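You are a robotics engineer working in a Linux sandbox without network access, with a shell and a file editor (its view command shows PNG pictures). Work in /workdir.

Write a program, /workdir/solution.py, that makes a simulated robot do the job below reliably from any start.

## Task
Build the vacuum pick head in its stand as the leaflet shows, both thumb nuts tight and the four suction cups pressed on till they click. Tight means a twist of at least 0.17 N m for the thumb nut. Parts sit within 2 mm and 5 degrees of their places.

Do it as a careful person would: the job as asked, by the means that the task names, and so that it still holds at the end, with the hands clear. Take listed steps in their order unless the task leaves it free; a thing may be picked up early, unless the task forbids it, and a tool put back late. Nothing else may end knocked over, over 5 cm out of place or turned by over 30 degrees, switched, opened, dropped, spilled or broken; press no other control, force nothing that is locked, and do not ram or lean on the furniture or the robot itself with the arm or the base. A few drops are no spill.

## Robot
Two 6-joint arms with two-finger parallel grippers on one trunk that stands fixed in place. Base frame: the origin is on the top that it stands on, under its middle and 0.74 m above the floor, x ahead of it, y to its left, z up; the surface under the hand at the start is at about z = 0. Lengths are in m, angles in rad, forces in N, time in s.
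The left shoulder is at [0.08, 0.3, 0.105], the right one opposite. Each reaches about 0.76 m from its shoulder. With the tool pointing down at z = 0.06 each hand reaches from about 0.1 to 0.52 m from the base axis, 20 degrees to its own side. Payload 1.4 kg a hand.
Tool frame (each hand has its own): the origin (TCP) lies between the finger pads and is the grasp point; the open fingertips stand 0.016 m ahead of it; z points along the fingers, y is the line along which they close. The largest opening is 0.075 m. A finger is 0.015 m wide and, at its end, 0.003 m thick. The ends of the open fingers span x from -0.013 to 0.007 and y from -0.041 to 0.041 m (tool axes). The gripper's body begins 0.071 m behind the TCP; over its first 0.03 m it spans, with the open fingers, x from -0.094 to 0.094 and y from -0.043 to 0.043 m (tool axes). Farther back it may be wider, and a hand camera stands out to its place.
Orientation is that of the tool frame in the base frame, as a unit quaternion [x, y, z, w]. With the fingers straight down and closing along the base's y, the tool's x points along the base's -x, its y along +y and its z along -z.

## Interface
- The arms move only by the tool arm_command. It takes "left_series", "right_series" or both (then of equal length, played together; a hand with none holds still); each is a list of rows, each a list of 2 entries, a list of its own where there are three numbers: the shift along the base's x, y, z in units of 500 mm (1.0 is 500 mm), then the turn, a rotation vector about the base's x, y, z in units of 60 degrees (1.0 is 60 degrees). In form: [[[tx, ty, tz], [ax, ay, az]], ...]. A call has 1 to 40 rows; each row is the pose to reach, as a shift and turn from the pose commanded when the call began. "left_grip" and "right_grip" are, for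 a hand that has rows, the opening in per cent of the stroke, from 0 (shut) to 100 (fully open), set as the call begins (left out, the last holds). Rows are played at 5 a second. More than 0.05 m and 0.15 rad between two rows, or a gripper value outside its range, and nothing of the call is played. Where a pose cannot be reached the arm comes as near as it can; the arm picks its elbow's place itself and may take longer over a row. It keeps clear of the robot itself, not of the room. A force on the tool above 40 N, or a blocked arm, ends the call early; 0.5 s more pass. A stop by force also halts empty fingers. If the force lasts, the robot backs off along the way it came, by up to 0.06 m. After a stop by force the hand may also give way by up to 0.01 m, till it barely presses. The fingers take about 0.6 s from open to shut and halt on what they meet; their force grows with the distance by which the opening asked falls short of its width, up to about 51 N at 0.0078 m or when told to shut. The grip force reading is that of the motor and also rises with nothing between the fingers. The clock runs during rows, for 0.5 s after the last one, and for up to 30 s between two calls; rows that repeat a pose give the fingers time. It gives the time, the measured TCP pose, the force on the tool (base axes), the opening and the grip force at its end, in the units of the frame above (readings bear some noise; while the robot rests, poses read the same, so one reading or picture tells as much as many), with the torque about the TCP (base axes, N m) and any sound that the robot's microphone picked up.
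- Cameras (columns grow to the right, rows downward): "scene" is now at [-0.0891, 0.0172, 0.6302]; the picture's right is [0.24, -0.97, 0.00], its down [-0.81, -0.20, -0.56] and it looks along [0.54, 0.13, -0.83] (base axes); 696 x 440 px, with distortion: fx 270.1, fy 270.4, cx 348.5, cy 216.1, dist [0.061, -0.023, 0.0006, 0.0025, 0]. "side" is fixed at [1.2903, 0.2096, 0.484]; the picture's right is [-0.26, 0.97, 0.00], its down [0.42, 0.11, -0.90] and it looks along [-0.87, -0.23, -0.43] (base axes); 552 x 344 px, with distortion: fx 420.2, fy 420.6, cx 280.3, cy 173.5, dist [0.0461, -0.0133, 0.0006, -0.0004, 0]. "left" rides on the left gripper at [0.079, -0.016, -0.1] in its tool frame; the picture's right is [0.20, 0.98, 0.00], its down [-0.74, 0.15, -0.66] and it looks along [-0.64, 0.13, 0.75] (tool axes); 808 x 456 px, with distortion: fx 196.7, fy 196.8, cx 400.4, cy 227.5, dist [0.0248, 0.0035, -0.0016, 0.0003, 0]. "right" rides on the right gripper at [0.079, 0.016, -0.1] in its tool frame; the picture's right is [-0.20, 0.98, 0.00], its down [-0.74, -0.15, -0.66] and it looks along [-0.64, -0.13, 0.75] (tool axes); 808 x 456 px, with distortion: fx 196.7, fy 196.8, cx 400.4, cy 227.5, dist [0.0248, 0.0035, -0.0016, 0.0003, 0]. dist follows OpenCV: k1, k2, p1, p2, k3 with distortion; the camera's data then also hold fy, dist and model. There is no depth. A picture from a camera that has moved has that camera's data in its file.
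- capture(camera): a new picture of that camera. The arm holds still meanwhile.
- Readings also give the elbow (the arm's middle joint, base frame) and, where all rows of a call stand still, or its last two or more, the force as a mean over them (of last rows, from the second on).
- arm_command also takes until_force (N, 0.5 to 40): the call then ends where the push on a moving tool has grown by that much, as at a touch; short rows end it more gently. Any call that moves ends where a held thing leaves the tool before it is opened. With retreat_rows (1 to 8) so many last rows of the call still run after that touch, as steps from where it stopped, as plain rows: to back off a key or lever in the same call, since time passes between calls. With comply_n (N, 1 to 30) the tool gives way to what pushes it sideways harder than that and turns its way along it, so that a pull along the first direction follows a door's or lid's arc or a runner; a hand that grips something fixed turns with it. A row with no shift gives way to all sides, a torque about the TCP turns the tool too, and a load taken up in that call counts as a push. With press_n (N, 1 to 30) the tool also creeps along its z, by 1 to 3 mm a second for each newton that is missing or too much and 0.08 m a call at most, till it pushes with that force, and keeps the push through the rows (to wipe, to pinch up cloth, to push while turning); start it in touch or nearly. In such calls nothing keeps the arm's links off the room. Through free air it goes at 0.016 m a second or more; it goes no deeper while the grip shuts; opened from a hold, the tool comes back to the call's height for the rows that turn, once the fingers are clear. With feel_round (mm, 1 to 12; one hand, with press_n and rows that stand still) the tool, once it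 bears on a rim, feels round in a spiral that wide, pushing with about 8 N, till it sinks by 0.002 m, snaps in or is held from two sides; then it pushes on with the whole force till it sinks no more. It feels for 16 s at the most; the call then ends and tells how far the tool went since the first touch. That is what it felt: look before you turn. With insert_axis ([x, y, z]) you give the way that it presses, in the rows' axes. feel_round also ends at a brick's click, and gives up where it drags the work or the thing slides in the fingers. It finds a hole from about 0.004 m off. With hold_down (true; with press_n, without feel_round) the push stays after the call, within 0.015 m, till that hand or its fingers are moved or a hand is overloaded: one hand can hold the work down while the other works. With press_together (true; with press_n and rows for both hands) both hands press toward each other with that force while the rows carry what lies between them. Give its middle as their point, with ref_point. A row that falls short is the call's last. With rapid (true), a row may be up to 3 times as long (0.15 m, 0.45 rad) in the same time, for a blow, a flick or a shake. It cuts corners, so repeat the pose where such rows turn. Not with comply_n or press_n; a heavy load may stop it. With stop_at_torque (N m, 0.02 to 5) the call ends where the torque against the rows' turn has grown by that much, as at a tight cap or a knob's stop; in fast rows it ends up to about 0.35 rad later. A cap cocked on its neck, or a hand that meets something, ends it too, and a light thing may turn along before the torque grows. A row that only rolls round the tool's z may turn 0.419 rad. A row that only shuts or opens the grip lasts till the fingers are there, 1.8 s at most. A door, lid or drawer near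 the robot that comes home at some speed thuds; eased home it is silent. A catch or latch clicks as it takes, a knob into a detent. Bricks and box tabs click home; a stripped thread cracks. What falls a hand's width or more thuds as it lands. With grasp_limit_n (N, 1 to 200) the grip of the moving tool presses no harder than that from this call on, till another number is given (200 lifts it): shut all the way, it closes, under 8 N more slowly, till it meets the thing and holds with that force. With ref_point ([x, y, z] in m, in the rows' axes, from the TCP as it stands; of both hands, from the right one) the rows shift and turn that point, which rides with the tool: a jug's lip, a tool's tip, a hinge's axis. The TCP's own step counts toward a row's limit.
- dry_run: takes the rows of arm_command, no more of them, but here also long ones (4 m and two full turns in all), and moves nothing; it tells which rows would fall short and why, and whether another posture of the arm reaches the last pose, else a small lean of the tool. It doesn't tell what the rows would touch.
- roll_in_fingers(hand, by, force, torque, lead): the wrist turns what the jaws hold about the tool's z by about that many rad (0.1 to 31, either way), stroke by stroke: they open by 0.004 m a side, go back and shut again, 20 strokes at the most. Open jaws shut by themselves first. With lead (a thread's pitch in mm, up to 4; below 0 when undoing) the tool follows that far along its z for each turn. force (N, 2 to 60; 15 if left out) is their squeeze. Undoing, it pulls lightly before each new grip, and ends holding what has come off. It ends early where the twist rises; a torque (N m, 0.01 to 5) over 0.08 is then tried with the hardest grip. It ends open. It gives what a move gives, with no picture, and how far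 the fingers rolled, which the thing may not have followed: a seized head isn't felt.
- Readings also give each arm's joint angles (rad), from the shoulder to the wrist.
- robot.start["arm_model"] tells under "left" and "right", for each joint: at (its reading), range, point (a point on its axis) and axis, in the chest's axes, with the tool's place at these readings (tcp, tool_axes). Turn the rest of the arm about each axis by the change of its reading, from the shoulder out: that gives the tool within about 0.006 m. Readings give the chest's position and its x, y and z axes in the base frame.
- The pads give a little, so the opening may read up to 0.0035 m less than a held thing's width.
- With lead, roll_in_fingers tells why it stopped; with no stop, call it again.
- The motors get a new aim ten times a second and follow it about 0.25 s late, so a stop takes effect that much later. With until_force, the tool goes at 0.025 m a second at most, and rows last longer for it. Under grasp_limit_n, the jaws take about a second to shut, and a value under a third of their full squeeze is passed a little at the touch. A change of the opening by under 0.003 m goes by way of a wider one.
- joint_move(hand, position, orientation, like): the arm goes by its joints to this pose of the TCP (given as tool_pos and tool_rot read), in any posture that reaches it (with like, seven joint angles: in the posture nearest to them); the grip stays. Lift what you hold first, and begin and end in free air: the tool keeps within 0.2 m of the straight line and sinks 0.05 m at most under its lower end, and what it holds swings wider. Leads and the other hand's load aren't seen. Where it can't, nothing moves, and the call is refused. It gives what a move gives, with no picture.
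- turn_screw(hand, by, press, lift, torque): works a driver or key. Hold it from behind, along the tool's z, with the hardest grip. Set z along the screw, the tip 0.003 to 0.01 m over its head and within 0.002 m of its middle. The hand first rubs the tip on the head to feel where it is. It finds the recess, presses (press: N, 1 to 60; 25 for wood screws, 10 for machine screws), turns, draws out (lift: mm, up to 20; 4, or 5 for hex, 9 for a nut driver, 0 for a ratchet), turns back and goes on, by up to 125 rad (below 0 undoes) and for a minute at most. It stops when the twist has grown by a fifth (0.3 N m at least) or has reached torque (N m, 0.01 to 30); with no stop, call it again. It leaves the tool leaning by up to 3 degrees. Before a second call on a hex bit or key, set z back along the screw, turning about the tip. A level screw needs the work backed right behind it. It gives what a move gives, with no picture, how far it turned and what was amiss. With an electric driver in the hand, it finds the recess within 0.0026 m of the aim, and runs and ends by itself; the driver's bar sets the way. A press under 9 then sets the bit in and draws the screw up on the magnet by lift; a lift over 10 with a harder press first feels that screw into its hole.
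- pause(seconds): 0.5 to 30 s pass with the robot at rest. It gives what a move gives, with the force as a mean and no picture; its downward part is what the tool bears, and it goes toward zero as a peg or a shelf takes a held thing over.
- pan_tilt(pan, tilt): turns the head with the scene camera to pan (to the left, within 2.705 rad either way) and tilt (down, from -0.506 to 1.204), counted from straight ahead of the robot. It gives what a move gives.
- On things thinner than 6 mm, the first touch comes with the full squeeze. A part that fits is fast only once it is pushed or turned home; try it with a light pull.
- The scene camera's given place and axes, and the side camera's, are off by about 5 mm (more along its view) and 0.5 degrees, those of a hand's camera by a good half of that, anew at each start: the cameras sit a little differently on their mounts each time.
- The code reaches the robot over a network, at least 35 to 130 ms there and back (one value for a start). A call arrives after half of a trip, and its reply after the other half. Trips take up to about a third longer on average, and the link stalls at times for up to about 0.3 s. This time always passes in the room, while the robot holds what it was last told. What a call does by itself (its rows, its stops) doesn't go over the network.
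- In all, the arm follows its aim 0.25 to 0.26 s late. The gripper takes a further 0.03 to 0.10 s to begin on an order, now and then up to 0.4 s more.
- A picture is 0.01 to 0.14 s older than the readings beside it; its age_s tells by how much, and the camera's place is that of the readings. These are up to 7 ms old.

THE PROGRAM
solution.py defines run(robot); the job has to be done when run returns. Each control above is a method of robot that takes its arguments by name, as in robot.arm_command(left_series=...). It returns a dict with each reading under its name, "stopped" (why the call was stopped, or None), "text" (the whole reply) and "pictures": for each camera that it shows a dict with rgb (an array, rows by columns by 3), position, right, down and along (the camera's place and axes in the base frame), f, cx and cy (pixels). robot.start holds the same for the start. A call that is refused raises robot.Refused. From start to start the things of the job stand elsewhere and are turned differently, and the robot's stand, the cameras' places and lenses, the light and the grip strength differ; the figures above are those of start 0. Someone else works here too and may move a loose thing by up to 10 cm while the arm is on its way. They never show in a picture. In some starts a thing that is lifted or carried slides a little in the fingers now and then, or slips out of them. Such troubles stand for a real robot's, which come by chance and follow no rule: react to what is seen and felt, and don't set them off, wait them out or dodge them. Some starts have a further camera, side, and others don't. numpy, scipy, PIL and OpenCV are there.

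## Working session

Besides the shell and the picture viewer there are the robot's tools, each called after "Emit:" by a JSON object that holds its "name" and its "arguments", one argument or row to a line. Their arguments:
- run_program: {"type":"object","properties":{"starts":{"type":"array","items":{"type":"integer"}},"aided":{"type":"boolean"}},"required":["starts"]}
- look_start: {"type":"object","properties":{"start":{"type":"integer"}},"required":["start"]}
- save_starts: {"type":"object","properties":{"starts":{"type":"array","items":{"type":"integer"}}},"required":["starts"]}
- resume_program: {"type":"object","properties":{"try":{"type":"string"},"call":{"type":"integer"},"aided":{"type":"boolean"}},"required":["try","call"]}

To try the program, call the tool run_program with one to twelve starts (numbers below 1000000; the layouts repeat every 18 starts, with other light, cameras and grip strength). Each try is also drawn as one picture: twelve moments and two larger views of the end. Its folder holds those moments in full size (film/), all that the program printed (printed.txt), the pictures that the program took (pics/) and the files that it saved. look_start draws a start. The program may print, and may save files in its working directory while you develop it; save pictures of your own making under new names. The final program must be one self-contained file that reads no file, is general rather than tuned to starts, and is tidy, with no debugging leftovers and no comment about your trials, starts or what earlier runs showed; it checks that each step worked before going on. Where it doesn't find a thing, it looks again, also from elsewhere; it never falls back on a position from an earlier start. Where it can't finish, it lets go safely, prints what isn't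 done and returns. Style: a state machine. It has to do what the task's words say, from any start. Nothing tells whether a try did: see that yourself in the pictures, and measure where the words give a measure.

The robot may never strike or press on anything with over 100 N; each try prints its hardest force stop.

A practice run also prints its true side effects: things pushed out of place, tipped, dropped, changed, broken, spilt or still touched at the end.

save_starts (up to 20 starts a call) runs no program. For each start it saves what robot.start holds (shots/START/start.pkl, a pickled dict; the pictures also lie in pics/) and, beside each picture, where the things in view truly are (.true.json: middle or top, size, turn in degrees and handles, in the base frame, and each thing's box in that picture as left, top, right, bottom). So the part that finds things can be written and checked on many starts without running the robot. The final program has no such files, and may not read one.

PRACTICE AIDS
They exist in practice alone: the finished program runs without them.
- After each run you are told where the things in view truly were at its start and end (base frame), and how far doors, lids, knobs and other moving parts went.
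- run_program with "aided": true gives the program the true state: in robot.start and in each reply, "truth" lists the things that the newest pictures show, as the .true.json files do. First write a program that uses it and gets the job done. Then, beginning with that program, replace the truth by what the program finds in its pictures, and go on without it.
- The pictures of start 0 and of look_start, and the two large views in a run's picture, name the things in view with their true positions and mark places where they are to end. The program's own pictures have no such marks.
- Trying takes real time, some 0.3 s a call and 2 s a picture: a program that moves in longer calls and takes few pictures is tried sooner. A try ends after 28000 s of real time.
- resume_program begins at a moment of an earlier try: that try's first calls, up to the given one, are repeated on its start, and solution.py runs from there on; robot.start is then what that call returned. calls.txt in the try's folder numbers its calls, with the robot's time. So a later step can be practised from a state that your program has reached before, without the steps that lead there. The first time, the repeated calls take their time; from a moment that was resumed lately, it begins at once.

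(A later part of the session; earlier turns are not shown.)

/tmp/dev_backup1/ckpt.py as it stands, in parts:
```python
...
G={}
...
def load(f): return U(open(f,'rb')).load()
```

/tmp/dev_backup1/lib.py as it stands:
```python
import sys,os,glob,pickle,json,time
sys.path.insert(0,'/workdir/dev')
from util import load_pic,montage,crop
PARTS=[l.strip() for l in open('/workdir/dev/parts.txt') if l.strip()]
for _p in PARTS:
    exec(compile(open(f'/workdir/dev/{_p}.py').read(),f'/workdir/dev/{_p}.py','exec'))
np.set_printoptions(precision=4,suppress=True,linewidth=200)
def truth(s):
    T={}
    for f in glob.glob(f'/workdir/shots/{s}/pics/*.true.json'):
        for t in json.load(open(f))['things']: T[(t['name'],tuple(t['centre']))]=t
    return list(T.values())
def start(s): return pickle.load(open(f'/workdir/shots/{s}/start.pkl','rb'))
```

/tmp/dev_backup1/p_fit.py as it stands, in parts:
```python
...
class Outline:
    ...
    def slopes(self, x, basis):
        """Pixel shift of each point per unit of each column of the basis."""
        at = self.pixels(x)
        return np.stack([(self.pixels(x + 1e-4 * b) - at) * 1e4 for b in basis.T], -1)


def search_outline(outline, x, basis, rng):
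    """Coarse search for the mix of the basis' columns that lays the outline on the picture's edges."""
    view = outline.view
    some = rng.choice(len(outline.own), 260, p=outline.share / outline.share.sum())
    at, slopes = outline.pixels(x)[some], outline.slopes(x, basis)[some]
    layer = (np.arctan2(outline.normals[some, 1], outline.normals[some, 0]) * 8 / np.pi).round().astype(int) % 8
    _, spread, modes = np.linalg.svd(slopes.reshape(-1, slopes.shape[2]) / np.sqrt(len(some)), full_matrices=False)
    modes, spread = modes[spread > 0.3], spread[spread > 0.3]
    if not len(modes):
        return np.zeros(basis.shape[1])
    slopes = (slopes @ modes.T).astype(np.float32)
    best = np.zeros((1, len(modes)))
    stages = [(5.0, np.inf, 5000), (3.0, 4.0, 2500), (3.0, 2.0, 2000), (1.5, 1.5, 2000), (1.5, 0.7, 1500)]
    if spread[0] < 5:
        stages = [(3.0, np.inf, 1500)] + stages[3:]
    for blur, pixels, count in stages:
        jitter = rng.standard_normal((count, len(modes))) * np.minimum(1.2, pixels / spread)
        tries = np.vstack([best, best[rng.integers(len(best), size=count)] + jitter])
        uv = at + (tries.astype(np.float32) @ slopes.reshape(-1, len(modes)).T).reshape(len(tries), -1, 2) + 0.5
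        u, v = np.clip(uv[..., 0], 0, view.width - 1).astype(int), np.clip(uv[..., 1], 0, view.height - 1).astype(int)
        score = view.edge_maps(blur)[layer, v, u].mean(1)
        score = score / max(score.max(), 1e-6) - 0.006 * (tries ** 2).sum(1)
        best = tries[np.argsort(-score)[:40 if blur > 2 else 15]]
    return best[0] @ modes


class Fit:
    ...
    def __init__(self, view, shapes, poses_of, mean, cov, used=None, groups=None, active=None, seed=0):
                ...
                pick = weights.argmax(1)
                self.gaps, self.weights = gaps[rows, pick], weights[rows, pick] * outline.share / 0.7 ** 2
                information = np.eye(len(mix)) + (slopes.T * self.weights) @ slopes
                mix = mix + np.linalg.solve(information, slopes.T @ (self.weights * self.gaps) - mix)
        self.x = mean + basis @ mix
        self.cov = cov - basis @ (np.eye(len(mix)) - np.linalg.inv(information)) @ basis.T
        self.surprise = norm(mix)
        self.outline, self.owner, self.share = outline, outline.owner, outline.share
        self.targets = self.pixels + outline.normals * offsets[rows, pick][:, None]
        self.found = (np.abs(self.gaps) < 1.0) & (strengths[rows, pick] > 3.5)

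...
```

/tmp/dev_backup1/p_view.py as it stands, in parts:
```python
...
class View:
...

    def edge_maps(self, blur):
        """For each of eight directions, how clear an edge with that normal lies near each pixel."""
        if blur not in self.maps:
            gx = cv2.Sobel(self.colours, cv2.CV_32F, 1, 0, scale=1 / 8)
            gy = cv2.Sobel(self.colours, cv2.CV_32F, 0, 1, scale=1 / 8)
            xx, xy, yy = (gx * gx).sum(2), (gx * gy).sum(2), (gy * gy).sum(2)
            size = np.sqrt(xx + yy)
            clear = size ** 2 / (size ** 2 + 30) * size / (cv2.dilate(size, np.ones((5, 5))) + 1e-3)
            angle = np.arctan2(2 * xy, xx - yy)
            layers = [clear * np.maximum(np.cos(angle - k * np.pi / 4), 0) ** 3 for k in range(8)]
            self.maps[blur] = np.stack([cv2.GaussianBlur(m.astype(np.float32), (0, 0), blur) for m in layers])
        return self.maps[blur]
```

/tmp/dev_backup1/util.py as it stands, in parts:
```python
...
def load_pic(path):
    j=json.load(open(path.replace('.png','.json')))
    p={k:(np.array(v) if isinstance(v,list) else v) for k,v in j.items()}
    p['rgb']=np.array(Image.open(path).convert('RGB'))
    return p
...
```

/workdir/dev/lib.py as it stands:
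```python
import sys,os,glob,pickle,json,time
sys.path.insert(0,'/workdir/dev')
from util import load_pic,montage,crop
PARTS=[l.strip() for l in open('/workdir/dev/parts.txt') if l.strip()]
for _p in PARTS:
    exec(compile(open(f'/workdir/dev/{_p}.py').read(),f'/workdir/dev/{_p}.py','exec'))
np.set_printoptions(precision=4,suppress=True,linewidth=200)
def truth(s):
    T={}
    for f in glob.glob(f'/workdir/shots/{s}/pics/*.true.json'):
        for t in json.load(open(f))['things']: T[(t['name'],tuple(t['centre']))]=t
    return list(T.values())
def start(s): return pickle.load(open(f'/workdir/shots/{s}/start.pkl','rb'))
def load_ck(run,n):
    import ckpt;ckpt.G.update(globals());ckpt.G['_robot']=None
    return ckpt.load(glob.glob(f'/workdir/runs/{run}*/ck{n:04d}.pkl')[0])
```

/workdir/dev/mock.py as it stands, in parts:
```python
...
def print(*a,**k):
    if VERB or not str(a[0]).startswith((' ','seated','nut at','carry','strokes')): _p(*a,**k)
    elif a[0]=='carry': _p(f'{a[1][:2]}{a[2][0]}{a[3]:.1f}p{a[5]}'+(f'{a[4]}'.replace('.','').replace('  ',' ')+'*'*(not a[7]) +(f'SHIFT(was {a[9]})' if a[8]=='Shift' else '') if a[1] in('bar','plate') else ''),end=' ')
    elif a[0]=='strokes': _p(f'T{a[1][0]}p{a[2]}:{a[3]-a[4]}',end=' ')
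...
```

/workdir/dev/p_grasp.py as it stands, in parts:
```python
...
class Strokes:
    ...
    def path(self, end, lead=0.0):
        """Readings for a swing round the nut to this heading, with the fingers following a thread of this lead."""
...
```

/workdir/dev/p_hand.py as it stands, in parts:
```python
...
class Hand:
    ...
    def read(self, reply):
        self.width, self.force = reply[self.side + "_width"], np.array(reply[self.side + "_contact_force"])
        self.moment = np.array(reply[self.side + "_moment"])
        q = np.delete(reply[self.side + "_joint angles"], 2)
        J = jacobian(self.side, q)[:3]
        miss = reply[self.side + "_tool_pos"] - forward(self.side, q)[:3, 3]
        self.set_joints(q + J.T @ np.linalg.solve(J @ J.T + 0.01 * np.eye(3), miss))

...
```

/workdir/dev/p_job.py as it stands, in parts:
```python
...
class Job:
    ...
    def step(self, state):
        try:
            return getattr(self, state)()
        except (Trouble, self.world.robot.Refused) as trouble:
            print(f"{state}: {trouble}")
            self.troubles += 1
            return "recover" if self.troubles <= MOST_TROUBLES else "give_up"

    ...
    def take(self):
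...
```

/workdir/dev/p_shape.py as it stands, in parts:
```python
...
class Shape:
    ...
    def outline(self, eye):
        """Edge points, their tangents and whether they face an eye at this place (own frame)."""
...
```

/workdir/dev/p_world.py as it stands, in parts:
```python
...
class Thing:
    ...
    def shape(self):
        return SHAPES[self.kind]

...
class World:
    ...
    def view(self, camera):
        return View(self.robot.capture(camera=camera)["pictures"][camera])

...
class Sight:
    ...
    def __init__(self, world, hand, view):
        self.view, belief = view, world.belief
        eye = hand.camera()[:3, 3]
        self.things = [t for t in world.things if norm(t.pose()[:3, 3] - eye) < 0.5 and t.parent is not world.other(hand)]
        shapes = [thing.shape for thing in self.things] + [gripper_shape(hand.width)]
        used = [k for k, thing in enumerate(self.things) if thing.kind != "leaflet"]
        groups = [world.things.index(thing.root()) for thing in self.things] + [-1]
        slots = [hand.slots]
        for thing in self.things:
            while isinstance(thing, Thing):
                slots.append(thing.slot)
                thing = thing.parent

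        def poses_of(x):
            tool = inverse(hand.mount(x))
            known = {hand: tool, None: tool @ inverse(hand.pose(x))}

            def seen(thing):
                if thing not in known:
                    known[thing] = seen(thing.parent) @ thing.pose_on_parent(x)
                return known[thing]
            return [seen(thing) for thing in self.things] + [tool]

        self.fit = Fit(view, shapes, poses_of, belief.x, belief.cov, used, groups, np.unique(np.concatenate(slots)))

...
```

View /workdir/runs/024_start11/ov0599.jpg

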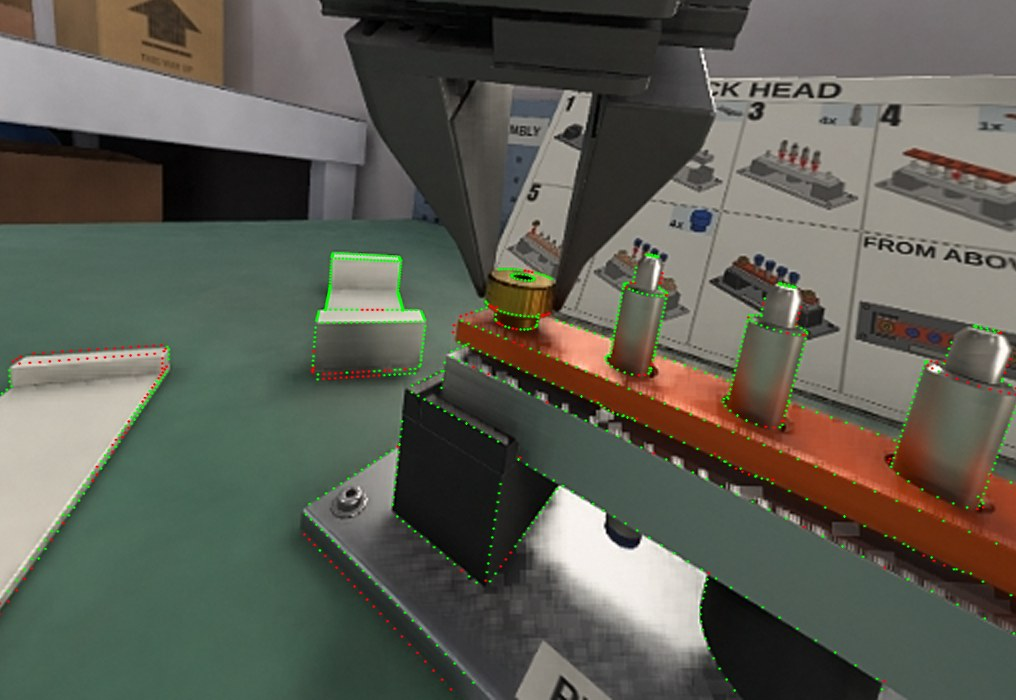

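```bash
cd /workdir/dev; cat ckpt.py util.py | head -70; ls ../runs/024_start15/pics | head -8; ls ../runs/024_start15/pics | wc -l; ls -la ../runs/024_start15/ck0258.pkl ../runs/024_start15/ck0252.pkl 2>/dev/null; cat p_arm.py
```

```text
import pickle,io
G={}
def make(name):
    c=G[name];return c.__new__(c)
class P(pickle.Pickler):
    def persistent_id(s,o):
        if o is G.get('_robot'): return 'robot'
    def reducer_override(s,o):
        n=type(o).__name__
        if G.get(n) is type(o):
            if n in('View','Sight','Fit'): return (type(None),())
            return (make,(n,),o.__dict__)
        return NotImplemented
class U(pickle.Unpickler):
    def persistent_load(s,i): return G['_robot']
def save(o,f):
    with open(f,'wb') as h: P(h).dump(o)
def load(f): return U(open(f,'rb')).load()
import numpy as np, cv2, json, pickle, os
from PIL import Image
from scipy.spatial.transform import Rotation as Rot
def load_pic(path):
    j=json.load(open(path.replace('.png','.json')))
    p={k:(np.array(v) if isinstance(v,list) else v) for k,v in j.items()}
    p['rgb']=np.array(Image.open(path).convert('RGB'))
    return p
def K_of(p): return np.array([[p['f'],0,p['cx']],[0,p.get('fy',p['f']),p['cy']],[0,0,1.]])
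def R_of(p): return np.column_stack([p['right'],p['down'],p['along']])
def rays(p,uv):
    uv=np.asarray(uv,float).reshape(-1,1,2)
    n=cv2.undistortPoints(uv,K_of(p),np.array(p['dist'],float)).reshape(-1,2)
    return np.c_[n,np.ones(len(n))]@R_of(p).T
def back(p,uv,z):
    d=rays(p,uv); o=np.array(p['position'])
    return o+d*((z-o[2])/d[:,2])[:,None]
def crop(path,box,scale,out,rot=False):
    im=Image.open(path).convert('RGB').crop(box)
    im=im.resize((int(im.width*scale),int(im.height*scale)),Image.BICUBIC)
    if rot: im=im.rotate(180)
    im.save(out)
def montage(paths,cols,out,box=None,scale=1,rot=False,label=True):
    from PIL import ImageDraw
    ims=[]
    for p in paths:
        im=Image.open(p).convert('RGB') if isinstance(p,str) else Image.fromarray(p)
        if box: im=im.crop(box)
        if scale!=1: im=im.resize((int(im.width*scale),int(im.height*scale)),Image.BICUBIC)
        if rot: im=im.rotate(180)
        if label and isinstance(p,str): ImageDraw.Draw(im).text((3,3),os.path.basename(p),fill=(255,255,0))
        ims.append(im)
    W=max(i.width for i in ims);H=max(i.height for i in ims)
    m=Image.new('RGB',(W*cols,H*((len(ims)+cols-1)//cols)))
    for i,im in enumerate(ims): m.paste(im,((i%cols)*W,(i//cols)*H))
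    m.save(out)
000_left.json
000_left.png
000_right.json
000_right.png
000_scene.json
000_scene.png
000_side.json
000_side.png
422
-rw-r--r-- 1 agent agent 225489 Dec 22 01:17 ../runs/024_start15/ck0252.pkl

# ---------------------------------------------------------------- the arms' geometry

SIDE = {"left": -1, "right": 1}
LOW = np.array([-2.583, -1.536, 0.035, -1.536, 0.035, -2.059])
HIGH = np.array([3.019, 2.059, 3.054, 1.536, 3.107, 2.059])
UPPER_ARM, FOREARM, WRIST = 0.264, np.array([0.245, 0, 0.06]), 0.074
TCP_FROM_WRIST = np.array([0.044, 0, 0.1663])
FLANGE_AXES = np.array([[0, 0, 1.0], [0, 1, 0], [-1, 0, 0]])
STROKE = 0.075


def base_of(side):
    return np.array([0.06, -0.3 * SIDE[side], 0.0])


def chain(side, q):
    """Shoulder, elbow, wrist joint, wrist centre and the tool's pose at these joint angles."""
    s = SIDE[side]
    R = rot_z(s * q[0])
    shoulder = base_of(side) + R @ (0.02, 0, 0.105)
    R = R @ rot_y(q[1])
    elbow = shoulder + R[:, 2] * UPPER_ARM
    R = R @ rot_y(q[2] - np.pi / 2)
    wrist = elbow + R @ FOREARM
    R = R @ rot_y(q[3])
    centre = wrist + R[:, 0] * WRIST
    R = R @ rot_z(-s * (q[4] - np.pi / 2)) @ rot_x(s * q[5]) @ FLANGE_AXES
    return shoulder, elbow, wrist, centre, pose(R, centre + R @ TCP_FROM_WRIST)


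def forward(side, q):
    return chain(side, q)[-1]


def joints_for(side, T, margin=0.0):
    """Joint angles that give this tool pose and keep so far from their limits, or None."""
    s = SIDE[side]
    centre = T[:3, 3] - T[:3, :3] @ TCP_FROM_WRIST - base_of(side) - (0, 0, 0.105)
    yaw = np.arctan2(centre[1], centre[0])
    M = rot_z(-yaw) @ T[:3, :3] @ FLANGE_AXES.T
    dip = np.arctan2(-M[2, 0], M[0, 0])
    out, up = np.hypot(centre[0], centre[1]) - 0.02 - WRIST * np.cos(dip), centre[2] + WRIST * np.sin(dip)
    fore = norm(FOREARM)
    cosine = (out ** 2 + up ** 2 - UPPER_ARM ** 2 - fore ** 2) / (2 * UPPER_ARM * fore)
    if abs(cosine) > 0.999:
        return None
    bend = np.arccos(cosine)
    q1 = np.arctan2(out, up) - np.arctan2(fore * np.sin(bend), UPPER_ARM + fore * np.cos(bend))
    q2 = bend + np.arctan2(FOREARM[2], FOREARM[0])
    q = np.array([s * yaw, q1, q2, wrap(dip - q1 - q2 + np.pi / 2), np.pi / 2 - s * np.arcsin(np.clip(M[1, 0], -1, 1)),
                  s * np.arctan2(-M[1, 2], M[1, 1])])
    return q if (q > LOW + margin).all() and (q < HIGH - margin).all() and bend > 3 * margin else None


def jacobian(side, q):
    T = forward(side, q)
    return np.column_stack([difference(forward(side, q + 1e-5 * e), T) * 1e5 for e in np.eye(6)])


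def own_torques(side, q):
    """Roughly what the joints bear of the arm's own weight."""
    *joints, centre, T = chain(side, q)
    out = rot_z(SIDE[side] * q[0])[:, 0]
    masses = [(joints[1], 1.1), (joints[2], 0.95), (centre, 0.4), (apply(T, (-0.04, 0, -0.1)), 0.75)]
    return np.r_[0, [-9.81 * sum(m * (p - joint) @ out for p, m in masses[k:]) for k, joint in enumerate(joints)], 0, 0]


def tool_axes(yaw, pitch):
    """Fingers that close level and lean from straight down by the pitch, in the direction of the yaw."""
    return rot_z(yaw) @ rot_y(-pitch) @ np.diag([-1.0, 1, -1])


def heading_of(tool):
    return np.arctan2(-tool[0, 1], tool[1, 1])


def camera_mount(side):
    s = SIDE[side]
    u, _, vt = np.linalg.svd([[-0.2029 * s, -0.7386, -0.6429], [0.9792, -0.153 * s, -0.1333 * s], [0, -0.6566, 0.7542]])
    return pose(u @ vt, (0.0788, 0.0163 * s, -0.1002))


# Balls (x, y, z, radius in millimetres) that fill a finger, with y from its pad, and the rest of the gripper.
FINGER_BALLS = MM * np.array([
    (5.5, 1, 14.5, 1.5), (-2, 1, 14.5, 1.5), (4.5, 2, 6, 2.5), (-2, 2, 6, 2), (-9, 2, 6, 2), (4, 3, -4, 3), (-7, 3, -4, 3),
    (-18, 3, -4, 3), (3.5, 4, -15, 4.5), (-11, 4, -15, 4.5), (-26, 4, -15, 4.5), (1, 7, -28, 8), (-17, 7, -28, 8),
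    (-35, 5, -27, 7), (-46, 6, -40, 8), (-3, 11, -46, 13), (-26, 10, -46, 13), (-62, 8, -54, 11), (-84, 8, -59, 12)])
BODY_BALLS = MM * np.array(
    [(x, y, -76, 19) for x in (-80, -56, -31, -6) for y in (-30, 0, 30)] + [(-46, 0, z, 36) for z in (-112, -140, -168)]
    + [(-84, 0, -98, 17), (5, 3, -112, 9), (25, 7, -110, 9), (45, 10, -108, 9), (63, 13, -106, 9), (84, 17, -106, 16)])
FINGERTIP_BALLS = 22        # so many of the gripper's balls are those of the fingers' ends


def gripper_balls(side, width):
    fingers = FINGER_BALLS + (0, width / 2, 0, 0)
    return np.vstack([np.hstack([fingers, fingers * (1, -1, 1, 1)]).reshape(-1, 4), BODY_BALLS * (1, SIDE[side], 1, 1)])


def balls_along(a, b, radius, count):
    return np.c_[np.linspace(a, b, count), np.full(count, radius)]


def moved_balls(T, balls):
    return np.c_[apply(T, balls[:, :3]), balls[:, 3]]


def arm_balls(side, q, width):
    """Balls that fill the foot and upper arm, the forearm, and the gripper."""
    shoulder, elbow, wrist, centre, T = chain(side, q)
    foot = balls_along(base_of(side) + 0.02 * UP, base_of(side) + 0.09 * UP, 0.045, 3)
    upper = np.vstack([foot, balls_along(shoulder, elbow, 0.04, 7)])
    fore = np.vstack([balls_along(elbow, wrist, 0.045, 7), balls_along(wrist, centre, 0.038, 3)])
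    return upper, fore, moved_balls(T, gripper_balls(side, width))


MAST_BALLS = np.vstack([balls_along((0, 0, 0), (0, 0, 0.02), 0.05, 2), balls_along((0, 0, 0.03), (-0.16, 0, 0.55), 0.028, 16)])


def gap_between(balls, others):
    distance = np.linalg.norm(balls[:, None, :3] - others[None, :, :3], axis=2)
    return (distance - balls[:, 3:] - others[:, 3]).min()
```

```bash
cd /workdir/dev; ls ../runs/024_start15/pics | sed -n '9,20p;410,422p' | tr '\n' ' '; cat p_shape.py p_geom.py
```

```text
001_left.json 001_left.png 002_right.json 002_right.png 011_scene.json 011_scene.png 014_left.json 014_left.png 017_left.json 017_left.png 019_left.json 019_left.png 749_left.png 751_left.json 751_left.png 753_left.json 753_left.png 756_left.json 756_left.png 762_left.json 762_left.png 765_left.json 765_left.png 767_left.json 767_left.png # ---------------------------------------------------------------- shapes

class Shape:
    """A rigid thing made of boxes and turned bodies; its sizes are given in millimetres."""

    def __init__(self, spacing=3.0):
        self.spacing = spacing * MM
        self.boxes, self.cylinders, self.cones, self.hulls = [], [], [], []
        self.samples = []           # point, tangent, the normals of the two faces that meet there, and whether it is rounded
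        self.table = None

    def line(self, a, b, normal=UP, other=UP):
        a, b = np.array(a, float) * MM, np.array(b, float) * MM
        n = max(1, int(norm(b - a) / self.spacing - 0.27))
        for t in (np.arange(n) + 1) / (n + 1):
            self.samples.append(np.r_[a + t * (b - a), (b - a) / norm(b - a), normal, other, 0])
        return self

    def box(self, lo, hi, edges="top side foot"):
        lo, hi = np.array(lo, float), np.array(hi, float)
        self.boxes.append((lo * MM, hi * MM))
        axes = np.eye(3)
        for k in range(3):
            i, j = (k + 1) % 3, (k + 2) % 3
            for si in (-1, 1):
                for sj in (-1, 1):
                    a = lo.copy()
                    a[i], a[j] = (hi if si > 0 else lo)[i], (hi if sj > 0 else lo)[j]
                    b = a.copy()
                    b[k] = hi[k]
                    if ("side" if k == 2 else "top" if a[2] == hi[2] else "foot") in edges:
                        self.line(a, b, si * axes[i], sj * axes[j])
        return self

    def hull(self, points):
        """A convex body that only serves to hide other things."""
        self.hulls.append(np.unique(ConvexHull(np.array(points) * MM).equations.round(6), axis=0))
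        return self

    def ring(self, x, y, z, r, faces=((0, 1), (0, 1)), rounded=False):
        """A level circle; faces holds the (outward, upward) normals of the surfaces that meet in it.

        A rounded one shows only where it is the thing's silhouette."""
        n = max(12, int(2 * np.pi * r * MM / self.spacing * 1.5 + 0.27))
        for a in 2 * np.pi * (np.arange(n) + 0.5) / n:
            out = np.array([np.cos(a), np.sin(a), 0])
            self.samples.append(np.r_[(np.array([x, y, z]) + r * out) * MM, np.cross(UP, out),
                                      faces[0][0] * out + faces[0][1] * UP, faces[1][0] * out + faces[1][1] * UP, rounded])
        return self

    def turned(self, x, y, z0, z1, r0, r1=None, rims="top foot"):
        r1 = r0 if r1 is None else r1
        self.cylinders.append(np.array([x, y, z0, z1, min(r0, r1)]) * MM)
        n = max(1, int((z1 - z0) * MM / self.spacing * 1.5 - 0.27))
        for t in (np.arange(n) + 1) / (n + 1):
            self.cones.append([x * MM, y * MM, (z0 + t * (z1 - z0)) * MM, (r0 + t * (r1 - r0)) * MM,
                               (r1 - r0) / (z1 - z0)])
        wall = (z1 - z0, r0 - r1)
        if "top" in rims:
            self.ring(x, y, z1, r1, (wall, (0, 1)))
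        if "foot" in rims:
            self.ring(x, y, z0, r0, (wall, (0, -1)))
        return self

    def outline(self, eye):
        """Edge points, their tangents and whether they face an eye at this place (own frame)."""
        if self.table is None:
            self.table = np.array(self.samples).reshape(-1, 13), np.array(self.cones).reshape(-1, 5)
        samples, cones = self.table
        sight = eye - samples[:, :3]
        points, tangents = [samples[:, :3]], [samples[:, 3:6]]
        first, second = (sight * samples[:, 6:9]).sum(1) > 0, (sight * samples[:, 9:12]).sum(1) > 0
        facing = [np.where(samples[:, 12] > 0, first ^ second, first | second)]
        x, y, z, r, slope = cones.T
        cosine = (r + (eye[2] - z) * slope) / np.maximum(np.hypot(eye[0] - x, eye[1] - y), 1e-6)
        for side in (-1, 1):
            a = np.arctan2(eye[1] - y, eye[0] - x) + side * np.arccos(np.clip(cosine, -1, 1))
            points.append(np.c_[x + r * np.cos(a), y + r * np.sin(a), z])
            tangents.append(np.c_[slope * np.cos(a), slope * np.sin(a), np.ones(len(a))])
            facing.append(np.abs(cosine) < 0.95)
        return np.vstack(points), np.vstack(tangents), np.concatenate(facing)

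    def hides(self, eye, points, grow):
        """Which points this shape, grown by so much, hides from the eye (own frame)."""
        d = points - eye
        d = np.where(np.abs(d) < 1e-9, 1e-9, d)
        hidden = np.zeros(len(points), bool)
        for lo, hi in self.boxes:
            a, b = (lo - grow - eye) / d, (hi + grow - eye) / d
            hidden |= np.maximum(np.minimum(a, b).max(1), 0) < np.minimum(np.maximum(a, b).min(1), 1)
        for planes in self.hulls:
            rate = d @ planes[:, :3].T
            at = (grow - planes[:, :3] @ eye - planes[:, 3]) / np.where(np.abs(rate) < 1e-9, 1e-9, rate)
            hidden |= np.where(rate < 0, at, 0).max(1) < np.where(rate < 0, 1, np.minimum(at, 1)).min(1)
        flat = (d[:, :2] ** 2).sum(1)
        for x, y, z0, z1, r in self.cylinders:
            o = eye[:2] - (x, y)
            middle = -(d[:, :2] @ o) / flat
            half = np.sqrt(np.maximum(middle ** 2 - (o @ o - (r + grow) ** 2) / flat, 0))
            a, b = (z0 - grow - eye[2]) / d[:, 2], (z1 + grow - eye[2]) / d[:, 2]
            enter = np.maximum(np.maximum(middle - half, np.minimum(a, b)), 0)
            hidden |= enter < np.minimum(np.minimum(middle + half, np.maximum(a, b)), 1)
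        return hidden

    def gaps(self, balls):
        """How far each ball (own frame) stays from this shape."""
        gaps = np.full(len(balls), np.inf)
        for lo, hi in self.boxes:
            out = np.maximum(lo - balls[:, :3], balls[:, :3] - hi)
            gaps = np.minimum(gaps, np.linalg.norm(np.maximum(out, 0), axis=1) + np.minimum(out.max(1), 0))
        for x, y, z0, z1, r in self.cylinders:
            radial, axial = np.hypot(balls[:, 0] - x, balls[:, 1] - y) - r, np.maximum(z0 - balls[:, 2], balls[:, 2] - z1)
            gaps = np.minimum(gaps, np.hypot(np.maximum(radial, 0), np.maximum(axial, 0)) + np.minimum(np.maximum(radial, axial), 0))
        return gaps - balls[:, 3]

from contextlib import suppress
from functools import lru_cache
from itertools import product

import cv2
import numpy as np
from scipy.spatial import ConvexHull
from scipy.spatial.transform import Rotation

MM = 0.001
DEG = np.pi / 180
UP = np.array([0.0, 0.0, 1.0])


# ---------------------------------------------------------------- poses

def rot_x(a):
    c, s = np.cos(a), np.sin(a)
    return np.array([[1, 0, 0], [0, c, -s], [0, s, c]])


def rot_y(a):
    c, s = np.cos(a), np.sin(a)
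    return np.array([[c, 0, s], [0, 1, 0], [-s, 0, c]])


def rot_z(a):
    c, s = np.cos(a), np.sin(a)
    return np.array([[c, -s, 0], [s, c, 0], [0, 0, 1]])


def rot_of(vector):
    return cv2.Rodrigues(np.array(vector, float))[0]


def vector_of(R):
    return Rotation.from_matrix(R).as_rotvec()


def pose(R=None, p=(0, 0, 0)):
    T = np.eye(4)
    if R is not None:
        T[:3, :3] = R
    T[:3, 3] = p
    return T


def flat_pose(x, y, yaw, z=0.0):
    return pose(rot_z(yaw), (x, y, z))


def small_pose(twist):
    """Pose of a shift (first three numbers) and a rotation vector (last three)."""
    return pose(rot_of(twist[3:]), twist[:3])


def inverse(T):
    return pose(T[:3, :3].T, -T[:3, :3].T @ T[:3, 3])


def apply(T, points):
    return np.asarray(points, float) @ T[:3, :3].T + T[:3, 3]


def shifted(T, shift):
    return pose(T[:3, :3], T[:3, 3] + shift)


def turned_about(T, point, angle):
    """The pose T, turned about the upright through a point."""
    return pose(rot_z(angle) @ T[:3, :3], point + rot_z(angle) @ (T[:3, 3] - point))


def difference(A, B):
    """Shift and rotation vector, in the outer frame, that take pose B to pose A."""
    return np.r_[A[:3, 3] - B[:3, 3], vector_of(A[:3, :3] @ B[:3, :3].T)]


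def yaw_of(T):
    return np.arctan2(T[1, 0], T[0, 0])


def tilt_of(T):
    return np.arccos(np.clip(T[2, 2], -1, 1))


def wrap(angle, period=2 * np.pi):
    return (angle + period / 2) % period - period / 2


def norm(v):
    return float(np.linalg.norm(v))
```

```bash
cd /workdir/dev; cat > replay.py <<'EOF'
# replays logged replies and pictures from a checkpoint:  replay.py RUN_startN CALL [states]
exec(open('/workdir/dev/lib.py').read())
import resource
class End(Exception): pass
class Replay:
    Refused=KeyError
    def __init__(s,run,n):
        s.d=glob.glob(f'/workdir/runs/{run}*')[0];s.L=pickle.load(open(s.d+'/log.pkl','rb'));s.n=n;s.truth=None;s.t=0
        s.pics=[f for f in sorted(glob.glob(s.d+'/pics/*.png')) if not os.path.basename(f).startswith('000')]
        s.first=s.L[0][0];s.pic={l[0]:f for l,f in zip([l for l in s.L if l[1]=='capture'],s.pics)}
    def __getattr__(s,name):
        def f(**k):
            s.n+=1
            if s.n-s.first>=len(s.L) or s.L[s.n-s.first][1]!=name: raise End(f'{s.n} {name}')
            rep=dict(s.L[s.n-s.first][3]);s.t=rep.get('time',s.t)
            if name=='capture': rep['pictures']={k['camera']:load_pic(s.pic[s.n])}
            return rep
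        return f
def open_run(run,n,verbose=False,overlay=False):
    import ckpt;r=Replay(run,n);ckpt.G.update(globals());ckpt.G['_robot']=r
    return (r,*ckpt.load(f'{r.d}/ck{n:04d}.pkl'))
def traced(overlay=True):
    g=globals();g['_RESUME']=g['_STOP']=g['_HOOK']=None;g['_OVERLAY']=overlay
    exec(open('/workdir/dev/dev_tail.py').read(),g)
if __name__=='__main__' and sys.argv[0].endswith('replay.py'):
    import cProfile,pstats
    r,job,state=open_run(sys.argv[1],int(sys.argv[2]));print('rss',resource.getrusage(0).ru_maxrss//1024)
    pr=cProfile.Profile();t=time.process_time();pr.enable()
    try:
        for _ in range(int(sys.argv[3])):
            print('==',state,r.n,round(time.process_time()-t,1),resource.getrusage(0).ru_maxrss//1024);state=job.step(state)
    except End as e: print('diverged',e)
    pr.disable();print('cpu',time.process_time()-t,'rss',resource.getrusage(0).ru_maxrss//1024)
    pstats.Stats(pr).sort_stats('tottime').print_stats(14)
EOF
OMP_NUM_THREADS=1 python3 replay.py 024_start15 8 12 2>&1 | cut -c1-150 | grep -v "^  *push\|^$"; env | grep -i thread; python3 -c "
import cv2;print(cv2.getNumThreads())"
```

```text
rss 89
== survey 8 0.0 89
  leaflet 1.64 [0.7493 0.1124] -123
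  stand 1.78 [0.4031 0.2688] 45
  plate rest 1.94 [0.5289 0.5854] 56
  board 1.83 [0.1933 0.0081] 30
  block 1.72 [0.3654 0.0038] 25
  bar rest 1.85 [0.6944 0.4723] 26
  nut 1.63 [0.3018 0.1275] 0
  nut 1.53 [0.0739 0.0545] 0
== choose 9 12.8 218
carry bar left 4.45 [0. 0. 5.] 50 0.7 True Carry 4.5
== scout 9 14.7 218
== choose 11 16.4 218
carry bar left 4.71 [0. 0. 5.] 53 0.8 True Carry 4.7
== approach 11 17.8 218
== take 22 20.9 316
== bring 26 22.2 402
== insert 30 24.6 520
  depth [1.2 3.5]
== release 40 26.5 520
seated bar [ 0.5057 -0.3032  0.8191 -2.3645 -7.2123 -0.4273]
== choose 45 27.9 520
carry stem left 1.77 [ 0.  0. 15.] 20 0.3 True Carry 1.8
== approach 45 29.2 520
== take 54 31.9 520
cpu 33.651674362 rss 531
         3988195 function calls (3935321 primitive calls) in 33.684 seconds
   Ordered by: internal time
   List reduced from 849 to 14 due to restriction <14>
   ncalls  tottime  percall  cumtime  percall filename:lineno(function)
      906    9.530    0.011    9.530    0.011 {filter2D}
      167    3.088    0.018    5.852    0.035 /workdir/dev/p_view.py:78(edge_maps)
   116941    2.421    0.000    2.421    0.000 {method 'reduce' of 'numpy.ufunc' objects}
       47    1.959    0.042    9.146    0.195 /workdir/dev/p_fit.py:48(search_outline)
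      421    1.142    0.003    1.142    0.003 {GaussianBlur}
     6368    0.708    0.000    1.010    0.000 /workdir/dev/p_view.py:24(project)
    69745    0.635    0.000    0.635    0.000 {Rodrigues}
     2272    0.558    0.000    0.974    0.000 /workdir/dev/p_shape.py:83(hides)
    11642    0.511    0.000    0.511    0.000 {method 'astype' of 'numpy.ndarray' objects}
     4415    0.474    0.000    0.788    0.000 /workdir/dev/p_shape.py:105(gaps)
   360094    0.462    0.000    0.475    0.000 {built-in method numpy.array}
2
```

```bash
cd /workdir/dev; python3 - <<'EOF'
import re
s=open('p_view.py').read()
i=s.index('    def edge_maps')
s=s[:i]+'''    def edge_maps(self, blur):
        """For each of eight directions, how clear an edge with that normal lies near each pixel; at half size."""
        if not self.maps:
            gx, gy = (cv2.Sobel(self.colours, cv2.CV_32F, *order, scale=1 / 8) for order in ((1, 0), (0, 1)))
            xx, xy, yy = (np.einsum("ijk,ijk->ij", a, b) for a, b in ((gx, gx), (gx, gy), (gy, gy)))
            size, length = np.sqrt(xx + yy), np.hypot(xx - yy, 2 * xy) + 1e-6
            clear = size * size / (size * size + 30) * size / (cv2.dilate(size, np.ones((5, 5))) + 1e-3)
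            cosine, sine, self.maps[0] = (xx - yy) / length, 2 * xy / length, []
            for angle in np.arange(8, dtype=np.float32) * np.float32(np.pi / 4):
                match = np.maximum(cosine * np.cos(angle) + sine * np.sin(angle), 0)
                self.maps[0].append(cv2.resize(clear * match * match * match, None, fx=0.5, fy=0.5, interpolation=cv2.INTER_AREA))
        if blur not in self.maps:
            self.maps[blur] = np.stack([cv2.GaussianBlur(layer, (0, 0), blur / 2 - 0.1) for layer in self.maps[0]])
        return self.maps[blur]
'''
open('p_view.py','w').write(s)
s=open('p_fit.py').read()
s=s.replace('''        uv = at + (tries.astype(np.float32) @ slopes.reshape(-1, len(modes)).T).reshape(len(tries), -1, 2) + 0.5
        u, v = np.clip(uv[..., 0], 0, view.width - 1).astype(int), np.clip(uv[..., 1], 0, view.height - 1).astype(int)
        score = view.edge_maps(blur)[layer, v, u].mean(1)
''','''        maps = view.edge_maps(blur)
        u, v = (np.clip(at[:, k] + tries.astype(np.float32) @ slopes[:, k].T, 0, maps.shape[2 - k] - 1).astype(np.int32) for k in (0, 1))
        score = maps.take((layer * maps.shape[1] + v) * maps.shape[2] + u).mean(1)
''')
s=s.replace('''    slopes = (slopes @ modes.T).astype(np.float32)
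''','''    at, slopes = (at / 2 + 0.25).astype(np.float32), (slopes @ modes.T / 2).astype(np.float32)
''')
s=s.replace('* 8 / np.pi).round().astype(int) % 8','* 8 / np.pi).round().astype(np.int32) % 8')
s=s.replace('''        self.targets = self.pixels + outline.normals * offsets[rows, pick][:, None]
''','')
open('p_fit.py','w').write(s)
s=open('p_world.py').read()
s=s.replace('''        self.things = [t for t in world.things if''','''        things = self.things = [t for t in world.things if''')
s=s.replace("return [seen(thing) for thing in self.things] + [tool]","return [seen(thing) for thing in things] + [tool]")
open('p_world.py','w').write(s)
EOF
OMP_NUM_THREADS=1 python3 replay.py 024_start15 8 12 2>&1 | cut -c1-150 | grep -v "^  *push\|^$" | head -42
```

```text
rss 89
== survey 8 0.0 89
  leaflet 1.64 [0.7493 0.1124] -123
  stand 1.78 [0.4031 0.2688] 45
  plate rest 1.94 [0.5289 0.5854] 56
  board 1.83 [0.1933 0.0081] 30
  block 1.72 [0.3654 0.0038] 25
  bar rest 1.85 [0.6943 0.4723] 26
  nut 1.63 [0.3018 0.1275] 0
  nut 1.52 [0.0739 0.0545] 0
== choose 9 12.9 168
carry bar left 4.45 [0. 0. 5.] 50 0.7 True Carry 4.5
== scout 9 14.3 168
== choose 11 15.5 168
carry bar left 4.74 [0. 0. 5.] 53 0.8 True Carry 4.7
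== approach 11 16.9 168
== take 22 18.8 193
== bring 26 19.5 193
== insert 30 21.7 193
diverged 40 arm_command
cpu 22.890242542 rss 193
         2643413 function calls (2615096 primitive calls) in 22.860 seconds
   Ordered by: internal time
   List reduced from 843 to 14 due to restriction <14>
   ncalls  tottime  percall  cumtime  percall filename:lineno(function)
      906   10.127    0.011   10.127    0.011 {filter2D}
    80705    0.897    0.000    0.897    0.000 {method 'reduce' of 'numpy.ufunc' objects}
     3756    0.547    0.000    0.766    0.000 /workdir/dev/p_view.py:24(project)
    39957    0.418    0.000    0.418    0.000 {Rodrigues}
       32    0.386    0.012   11.078    0.346 /workdir/dev/p_survey.py:79(candidates)
     1276    0.375    0.000    0.650    0.001 /workdir/dev/p_shape.py:83(hides)
      399    0.365    0.001    0.553    0.001 /workdir/dev/p_fit.py:67(<genexpr>)
      135    0.360    0.003    0.360    0.003 {method 'take' of 'numpy.ndarray' objects}
   240282    0.328    0.000    0.336    0.000 {built-in method numpy.array}
     2802    0.299    0.000    0.547    0.000 /workdir/dev/p_shape.py:105(gaps)
    17178    0.299    0.000    0.309    0.000 /workdir/dev/p_geom.py:61(apply)
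```

```bash
cd /workdir/runs; awk '/=== approach #337/,/=== reach_nut #457/' 024_start15/trace.txt | grep -v "miss\[" | cut -c1-200 | awk 'NR<95'
```

```text
=== approach #337 t1007 real2686
  #339 t1023 l n28 p[84.9 55.9 85.2] dq[1049 -380 529 -305 -582 -2264] lag[-0 -11 8 -5 -17 -13] F[3 -4 3] w36.3
  #340 LOOK l True sup0.89 z4.1 jump[-0.2 0.8 1.0][0.1 0.1 0.4] cu1.0 nu0.9 cpu0.5
      sees nut s0.90 at[81.9 54.3 0.0] up[0.0 0.0] yaw0.2 x[8.0 -0.2 0.0 0.0 0.0 3.5] true[72 54 8] yaw-30.0 tilt0 err[9.9 0.3 0.0]
  #341 t1028 l n6 p[83.9 56.6 40.4] dq[-2 58 140 -184 -4 -9] lag[-3 8 9 -7 -14 -14] F[-0 0 3] w36.3
  #342 LOOK l True sup0.84 z2.8 jump[-0.2 0.1 1.0][-0.1 0.1 0.1] cu1.0 cu0.9 nu1.0 cpu0.7
      sees nut s0.98 at[81.8 54.2 0.0] up[0.0 0.0] yaw0.2 x[7.9 -0.3 0.0 0.0 0.0 3.4] true[72 54 8] yaw-30.0 tilt0 err[9.8 0.2 0.0]
  #343 t1032 l n5 p[84.5 56.2 21.2] dq[-7 35 57 -93 2 4] lag[-1 10 11 -11 15 10] F[-0 0 3] w36.3
  #344 LOOK l True sup0.75 z2.6 jump[-0.6 0.3 0.5][0.0 0.1 0.0] bo0.7 cu0.8 cu0.8 nu1.0 cpu0.5
      sees nut s1.00 at[81.8 54.2 0.0] up[0.0 0.0] yaw0.2 x[7.9 -0.3 0.0 0.0 0.0 3.3] true[72 54 8] yaw-30.0 tilt0 err[9.8 0.2 0.0]
=== take #344 t1032 real2713
  #345 t1037 l n5 p[84.0 57.1 21.2] dq[-3 0 2 0 2 -3] lag[-1 9 10 -9 12 9] F[-0 1 3] w22.9 {'grasp_limit_n': 30}
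  #346 LOOK l True sup0.76 z1.1 jump[0.3 -0.5 0.2][-0.1 -0.1 0.1] bo0.7 cu0.8 cu0.8 nu1.0 cpu0.6
      sees nut s1.00 at[81.8 54.2 0.0] up[0.0 0.0] yaw0.2 x[7.9 -0.3 0.0 0.0 0.0 3.4] true[72 54 8] yaw-31.0 tilt0 err[9.8 0.2 0.0]
  #347 t1041 l n6 p[84.4 58.2 43.4] dq[-7 -37 -66 115 -3 -11] lag[-2 -17 -20 9 8 -5] F[-1 0 -4] w22.9
  #348 LOOK l False sup0.83 z1.3 jump[0.0 -0.9 0.5][-0.1 -0.0 -0.1] cu1.0 cu0.9 cpu0.7
      held nut s0.00 at[81.7 55.5 22.5] up[0.1 -0.4] yaw0.0 x[0.0 -0.0 0.0 0.0 0.0 0.0] true[72 56 30] yaw-31.0 tilt0 err[9.7 -0.6 0.5]
take: the nut isn't where it was thought to be
=== recover #348 t1041 real2728
  #349 t1045 l n6 p[84.7 58.5 67.8] dq[-7 -31 -75 110 -1 -6] lag[-1 -13 -21 9 2 -9] F[-1 -0 -4] w22.9
  #350 LOOK l False sup0.86 z1.6 jump[-0.3 -0.8 0.5][-0.2 -0.1 -0.1] cu1.0 cu0.9 cpu0.7
      held nut s0.00 at[81.6 56.0 47.0] up[0.1 -0.4] yaw0.0 x[0.0 -0.0 0.0 0.0 0.0 0.0] true[72 57 55] yaw-31.0 tilt0 err[9.6 -1.1 0.0]
recover: the nut isn't where it was thought to be
=== recover #350 t1045 real2736
  #351 t1050 l n6 p[84.7 58.4 92.2] dq[-7 -21 -80 101 -2 -6] lag[-1 -11 -24 13 -3 -9] F[0 -0 -4] w22.9
  #352 LOOK l False sup0.86 z1.3 jump[0.2 -0.6 0.5][-0.1 -0.0 -0.0]  cpu0.8
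      held nut s0.00 at[82.1 55.9 71.3] up[0.0 -0.2] yaw0.1 x[0.0 -0.0 0.0 0.0 0.0 0.0] true[72 57 79] yaw-31.0 tilt0 err[10.1 -1.1 0.3]
recover: the nut isn't where it was thought to be
=== recover #352 t1050 real2744
  #353 t1054 l n6 p[85.0 57.5 117.1] dq[-4 -3 -96 104 -0 -12] lag[-4 -17 -17 8 -9 -3] F[-1 -1 -5] w22.9
  #354 LOOK l True sup0.89 z0.9 jump[-0.1 -0.1 0.3][-0.0 -0.0 -0.1]  cpu0.6
      held nut s1.00 at[81.4 55.2 96.7] up[0.1 -0.3] yaw-0.4 x[-0.7 -0.3 0.6 0.1 2.8 -0.4] true[72 56 104] yaw-31.0 tilt0 err[9.4 -0.8 0.7]
=== bring #354 t1054 real2752
  #355 t1060 l n11 p[84.6 58.7 46.5] dq[66 -110 387 -533 188 626] lag[8 -8 10 -20 13 12] F[2 -3 1] w22.9
  #356 LOOK l True sup0.93 z3.0 jump[-0.4 0.3 -0.2][0.1 -0.0 0.1] cu0.9 cu1.0 nu1.0 cpu0.6
      held nut s0.95 at[83.3 57.3 26.0] up[0.3 0.3] yaw30.3 x[1.1 0.9 1.1 -2.0 10.1 -0.5] true[73 56 33] yaw-1.0 tilt0 err[10.4 1.3 1.0]
  #357 t1064 l n4 p[82.8 56.9 32.9] dq[14 33 32 -62 11 7] lag[9 10 5 -15 11 13] F[1 1 3] w22.9
  #358 LOOK l True sup0.92 z2.3 jump[-0.7 -0.3 0.1][-0.0 0.1 0.1] cu0.9 cu0.9 nu1.0 cpu0.9
      held nut s0.97 at[81.4 55.0 12.8] up[0.0 -0.2] yaw30.1 x[1.1 0.9 1.1 -0.5 9.5 -0.5] true[71 54 20] yaw-1.0 tilt1 err[10.4 1.0 0.8]
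=== insert #358 t1064 real2767
  #359 t1068 l n2 p[82.6 56.4 29.8] dq[1 15 1 -7 5 -6] lag[3 4 4 -15 4 -13] F[1 2 0] w22.9
      nudge[-0.4 0.8 1.8] -> [0.1 0.8 -1.5] [0.7 -0.2 0.1]
  #360 LOOK l True sup0.92 z1.8 jump[-0.9 -0.3 0.1][-0.1 -0.1 -0.3] cu0.9 cu0.9 nu1.0 cpu0.6
      held nut s0.97 at[81.1 54.7 9.6] up[-0.3 -0.6] yaw29.8 x[1.2 0.9 1.1 -0.7 9.2 -0.4] true[71 53 17] yaw-1.0 tilt1 err[10.1 1.6 0.6]
  #361 t1071 l n2 p[82.0 55.8 24.6] dq[-10 1 26 -37 -12 -7] lag[-5 8 3 -8 -13 -7] F[-1 -1 2] w22.9
   push 0 0.0 [4.4]
  #362 t1073 l n2 p[82.1 55.5 20.6] dq[-0 10 11 -20 0 7] lag[-5 8 8 -14 -3 11] F[-0 1 3] w22.9
   push 0 0.0 [0.4]
  #363 t1075 l n2 p[82.0 54.7 20.5] dq[0 -0 2 -7 2 5] lag[-6 17 18 -27 5 8] F[-1 1 8] w22.9
   push 0 0.0 [0.3]
  #364 t1077 l n2 p[82.8 55.0 19.9] dq[-4 1 1 -1 -3 -7] lag[-2 21 23 -12 19 -14] F[-2 0 10] w22.8
   push 2 0.0 [-0.3]
  #365 LOOK l True sup0.93 z4.6 jump[-1.9 -0.9 0.9][-0.2 0.3 -0.4] bo1.0 cu0.9 cu0.9 nu1.0 cpu0.7
      held nut s0.96 at[80.0 52.4 0.7] up[0.5 0.5] yaw29.7 x[1.2 1.0 1.1 -0.9 11.8 -0.4] true[70 51 8] yaw-1.0 tilt0 err[10.1 1.5 0.7]
  depth [0.7]
=== release #365 t1077 real2787
  #366 t1080 l n1 p[80.4 54.7 20.9] dq[-0 -3 2 1 -3 -2] lag[-2 10 5 -11 13 -8] F[0 -0 5] w22.8
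  #367 t1082 l n3 p[81.2 54.0 21.1] dq[0 -1 1 -4 7 -0] lag[-3 11 4 -7 5 -8] F[1 -0 2] w34.7 {'grasp_limit_n': 200}
  #368 LOOK l True sup0.95 z6.3 jump[2.7 1.0 -0.2][0.1 -0.3 0.3] bo1.0 cu0.9 cu1.0 nu1.0 cpu0.8
      sees nut s0.97 at[81.6 54.1 1.0] up[0.6 0.4] yaw0.2 x[-0.2 -0.2 1.0 -6.3 10.3 -0.1] true[70 51 8] yaw-1.0 tilt0 err[11.7 3.1 1.0]
  #369 t1087 l n6 p[84.8 55.9 44.6] dq[-10 -48 -70 121 -6 -13] lag[4 -7 -22 13 -4 -2] F[-0 -1 -3] w34.7
  #370 LOOK l True sup0.91 z1.7 jump[-0.4 0.4 0.1][-0.0 -0.0 -0.2] cu0.9 cu1.0 nu0.9 cpu0.7
      sees nut s0.94 at[81.6 54.0 0.7] up[0.6 0.5] yaw0.2 x[-0.2 -0.2 0.7 -8.0 9.7 -0.2] true[70 51 8] yaw-1.0 tilt0 err[11.6 3.1 0.7]
seated nut [-0.212 -0.231  0.707 -7.997  9.675 -0.205]
=== choose #370 t1087 real2802
carry nut left 2.89 [0. 0. 6.] 20 0.3 True Carry 2.9
=== approach #370 t1087 real2805
  #371 t1096 l n12 p[80.9 55.9 85.4] dq[121 68 -246 266 352 758] lag[4 12 -22 13 8 5] F[1 5 -3] w36.0
  #372 LOOK l True sup0.96 z3.1 jump[-0.5 -0.5 -0.4][-0.0 0.1 0.0] cu0.9 nu0.9 cpu0.6
      sees nut s0.93 at[81.5 53.6 0.6] up[0.8 0.3] yaw0.2 x[-0.3 -0.6 0.6 -5.5 13.7 -0.2] true[70 51 8] yaw-1.0 tilt0 err[11.6 2.6 0.6]
  #373 t1100 l n6 p[80.2 55.8 42.6] dq[-6 46 141 -182 -11 -13] lag[-7 13 5 -8 -13 -16] F[-0 1 3] w36.0
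  #374 LOOK l True sup0.98 z1.7 jump[-0.6 -1.0 0.0][-0.0 0.1 -0.2] cu1.0 cu1.0 nu1.0 cpu0.9
      sees nut s0.96 at[81.5 53.7 0.6] up[0.9 0.1] yaw0.2 x[-0.2 -0.6 0.6 -1.3 15.2 -0.2] true[70 51 8] yaw-1.0 tilt0 err[11.7 2.7 0.6]
  #375 t1104 l n2 p[80.2 55.8 40.1] dq[-7 6 4 -3 -4 -2] lag[-9 15 2 -3 -6 -11] F[-1 0 3] w36.0
      nudge[-1.7 -0.7 2.7] -> [-1.2 0.4 0.2] [0.1 0.2 -0.1]
  #376 t1106 l n5 p[82.0 54.7 21.8] dq[-1 33 53 -89 9 -5] lag[-8 11 9 -7 7 -11] F[-1 0 3] w36.0
  #377 LOOK l True sup0.97 z2.0 jump[-0.7 -0.3 0.2][0.1 0.1 -0.2] cu0.9 nu1.0 cpu0.6
      sees nut s0.98 at[81.6 53.8 0.5] up[0.8 0.1] yaw0.2 x[-0.2 -0.5 0.5 -2.0 13.5 -0.2] true[70 51 8] yaw-1.0 tilt0 err[11.7 2.8 0.5]
  #378 t1110 l n2 p[81.4 55.8 19.4] dq[-3 8 3 -2 -2 -2] lag[-4 12 3 -5 8 -10] F[-2 1 2] w36.0
      nudge[-0.0 -1.1 1.2] -> [0.0 0.4 -1.4] [0.6 0.0 -0.3]
  #379 LOOK l True sup0.97 z1.4 jump[-0.0 -0.5 0.3][-0.0 -0.0 -0.0] cu0.9 nu1.0 cpu0.6
      sees nut s0.97 at[81.6 53.8 0.4] up[0.7 0.2] yaw0.2 x[-0.2 -0.4 0.4 -3.0 12.1 -0.2] true[70 51 8] yaw-1.0 tilt0 err[11.7 2.9 0.4]
=== take #379 t1110 real2834
  #380 t1115 l n5 p[81.6 56.1 18.6] dq[-5 1 3 -2 -1 -3] lag[-3 10 3 -4 7 -10] F[-2 3 2] w22.6 {'grasp_limit_n': 30}
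  #381 LOOK l True sup0.97 z1.0 jump[-0.0 -0.6 0.3][-0.0 -0.0 -0.0] cu1.0 nu1.0 cpu0.9
      sees nut s0.96 at[81.6 53.9 0.4] up[0.7 0.1] yaw0.2 x[-0.2 -0.4 0.4 -2.5 11.5 -0.2] true[70 51 8] yaw-1.0 tilt0 err[11.7 2.9 0.4]
  #382 t1120 l n6 p[82.5 56.9 42.4] dq[-6 -41 -67 113 -4 -9] lag[-4 -12 -24 13 3 -8] F[-1 -1 -4] w22.6
  #383 LOOK l True sup0.97 z1.9 jump[-0.5 -0.3 -0.3][0.1 0.1 -0.2] cu1.0 nu0.8 cpu0.6
      held nut s0.80 at[82.3 55.1 23.7] up[0.6 -0.3] yaw-0.0 x[0.1 -0.0 -0.0 1.6 0.8 0.1] true[70 52 31] yaw-1.0 tilt0 err[12.4 3.1 0.6]
=== bring #383 t1120 real2848
  #384 t1130 l n31 p[468.3 338.3 130.9] dq[-1552 587 -996 421 90 192] lag[-1 -17 5 -5 7 7] F[6 1 2] w22.6
  #385 LOOK l True sup0.83 z2.2 jump[-0.5 0.1 -0.0][0.0 0.1 0.1] pl0.7 st0.9 st0.9 ba0.9 nu0.8 cpu0.8
      held nut s0.83 at[469.3 339.2 112.5] up[-0.3 -0.2] yaw100.9 x[0.0 0.1 0.1 3.3 0.8 0.1] true[462 333 119] yaw100.0 tilt1 err[7.2 6.2 1.5]
  #386 t1134 l n4 p[468.3 332.9 116.0] dq[15 4 52 -50 -8 -9] lag[4 17 5 -7 -12 -6] F[-0 0 2] w22.6
```

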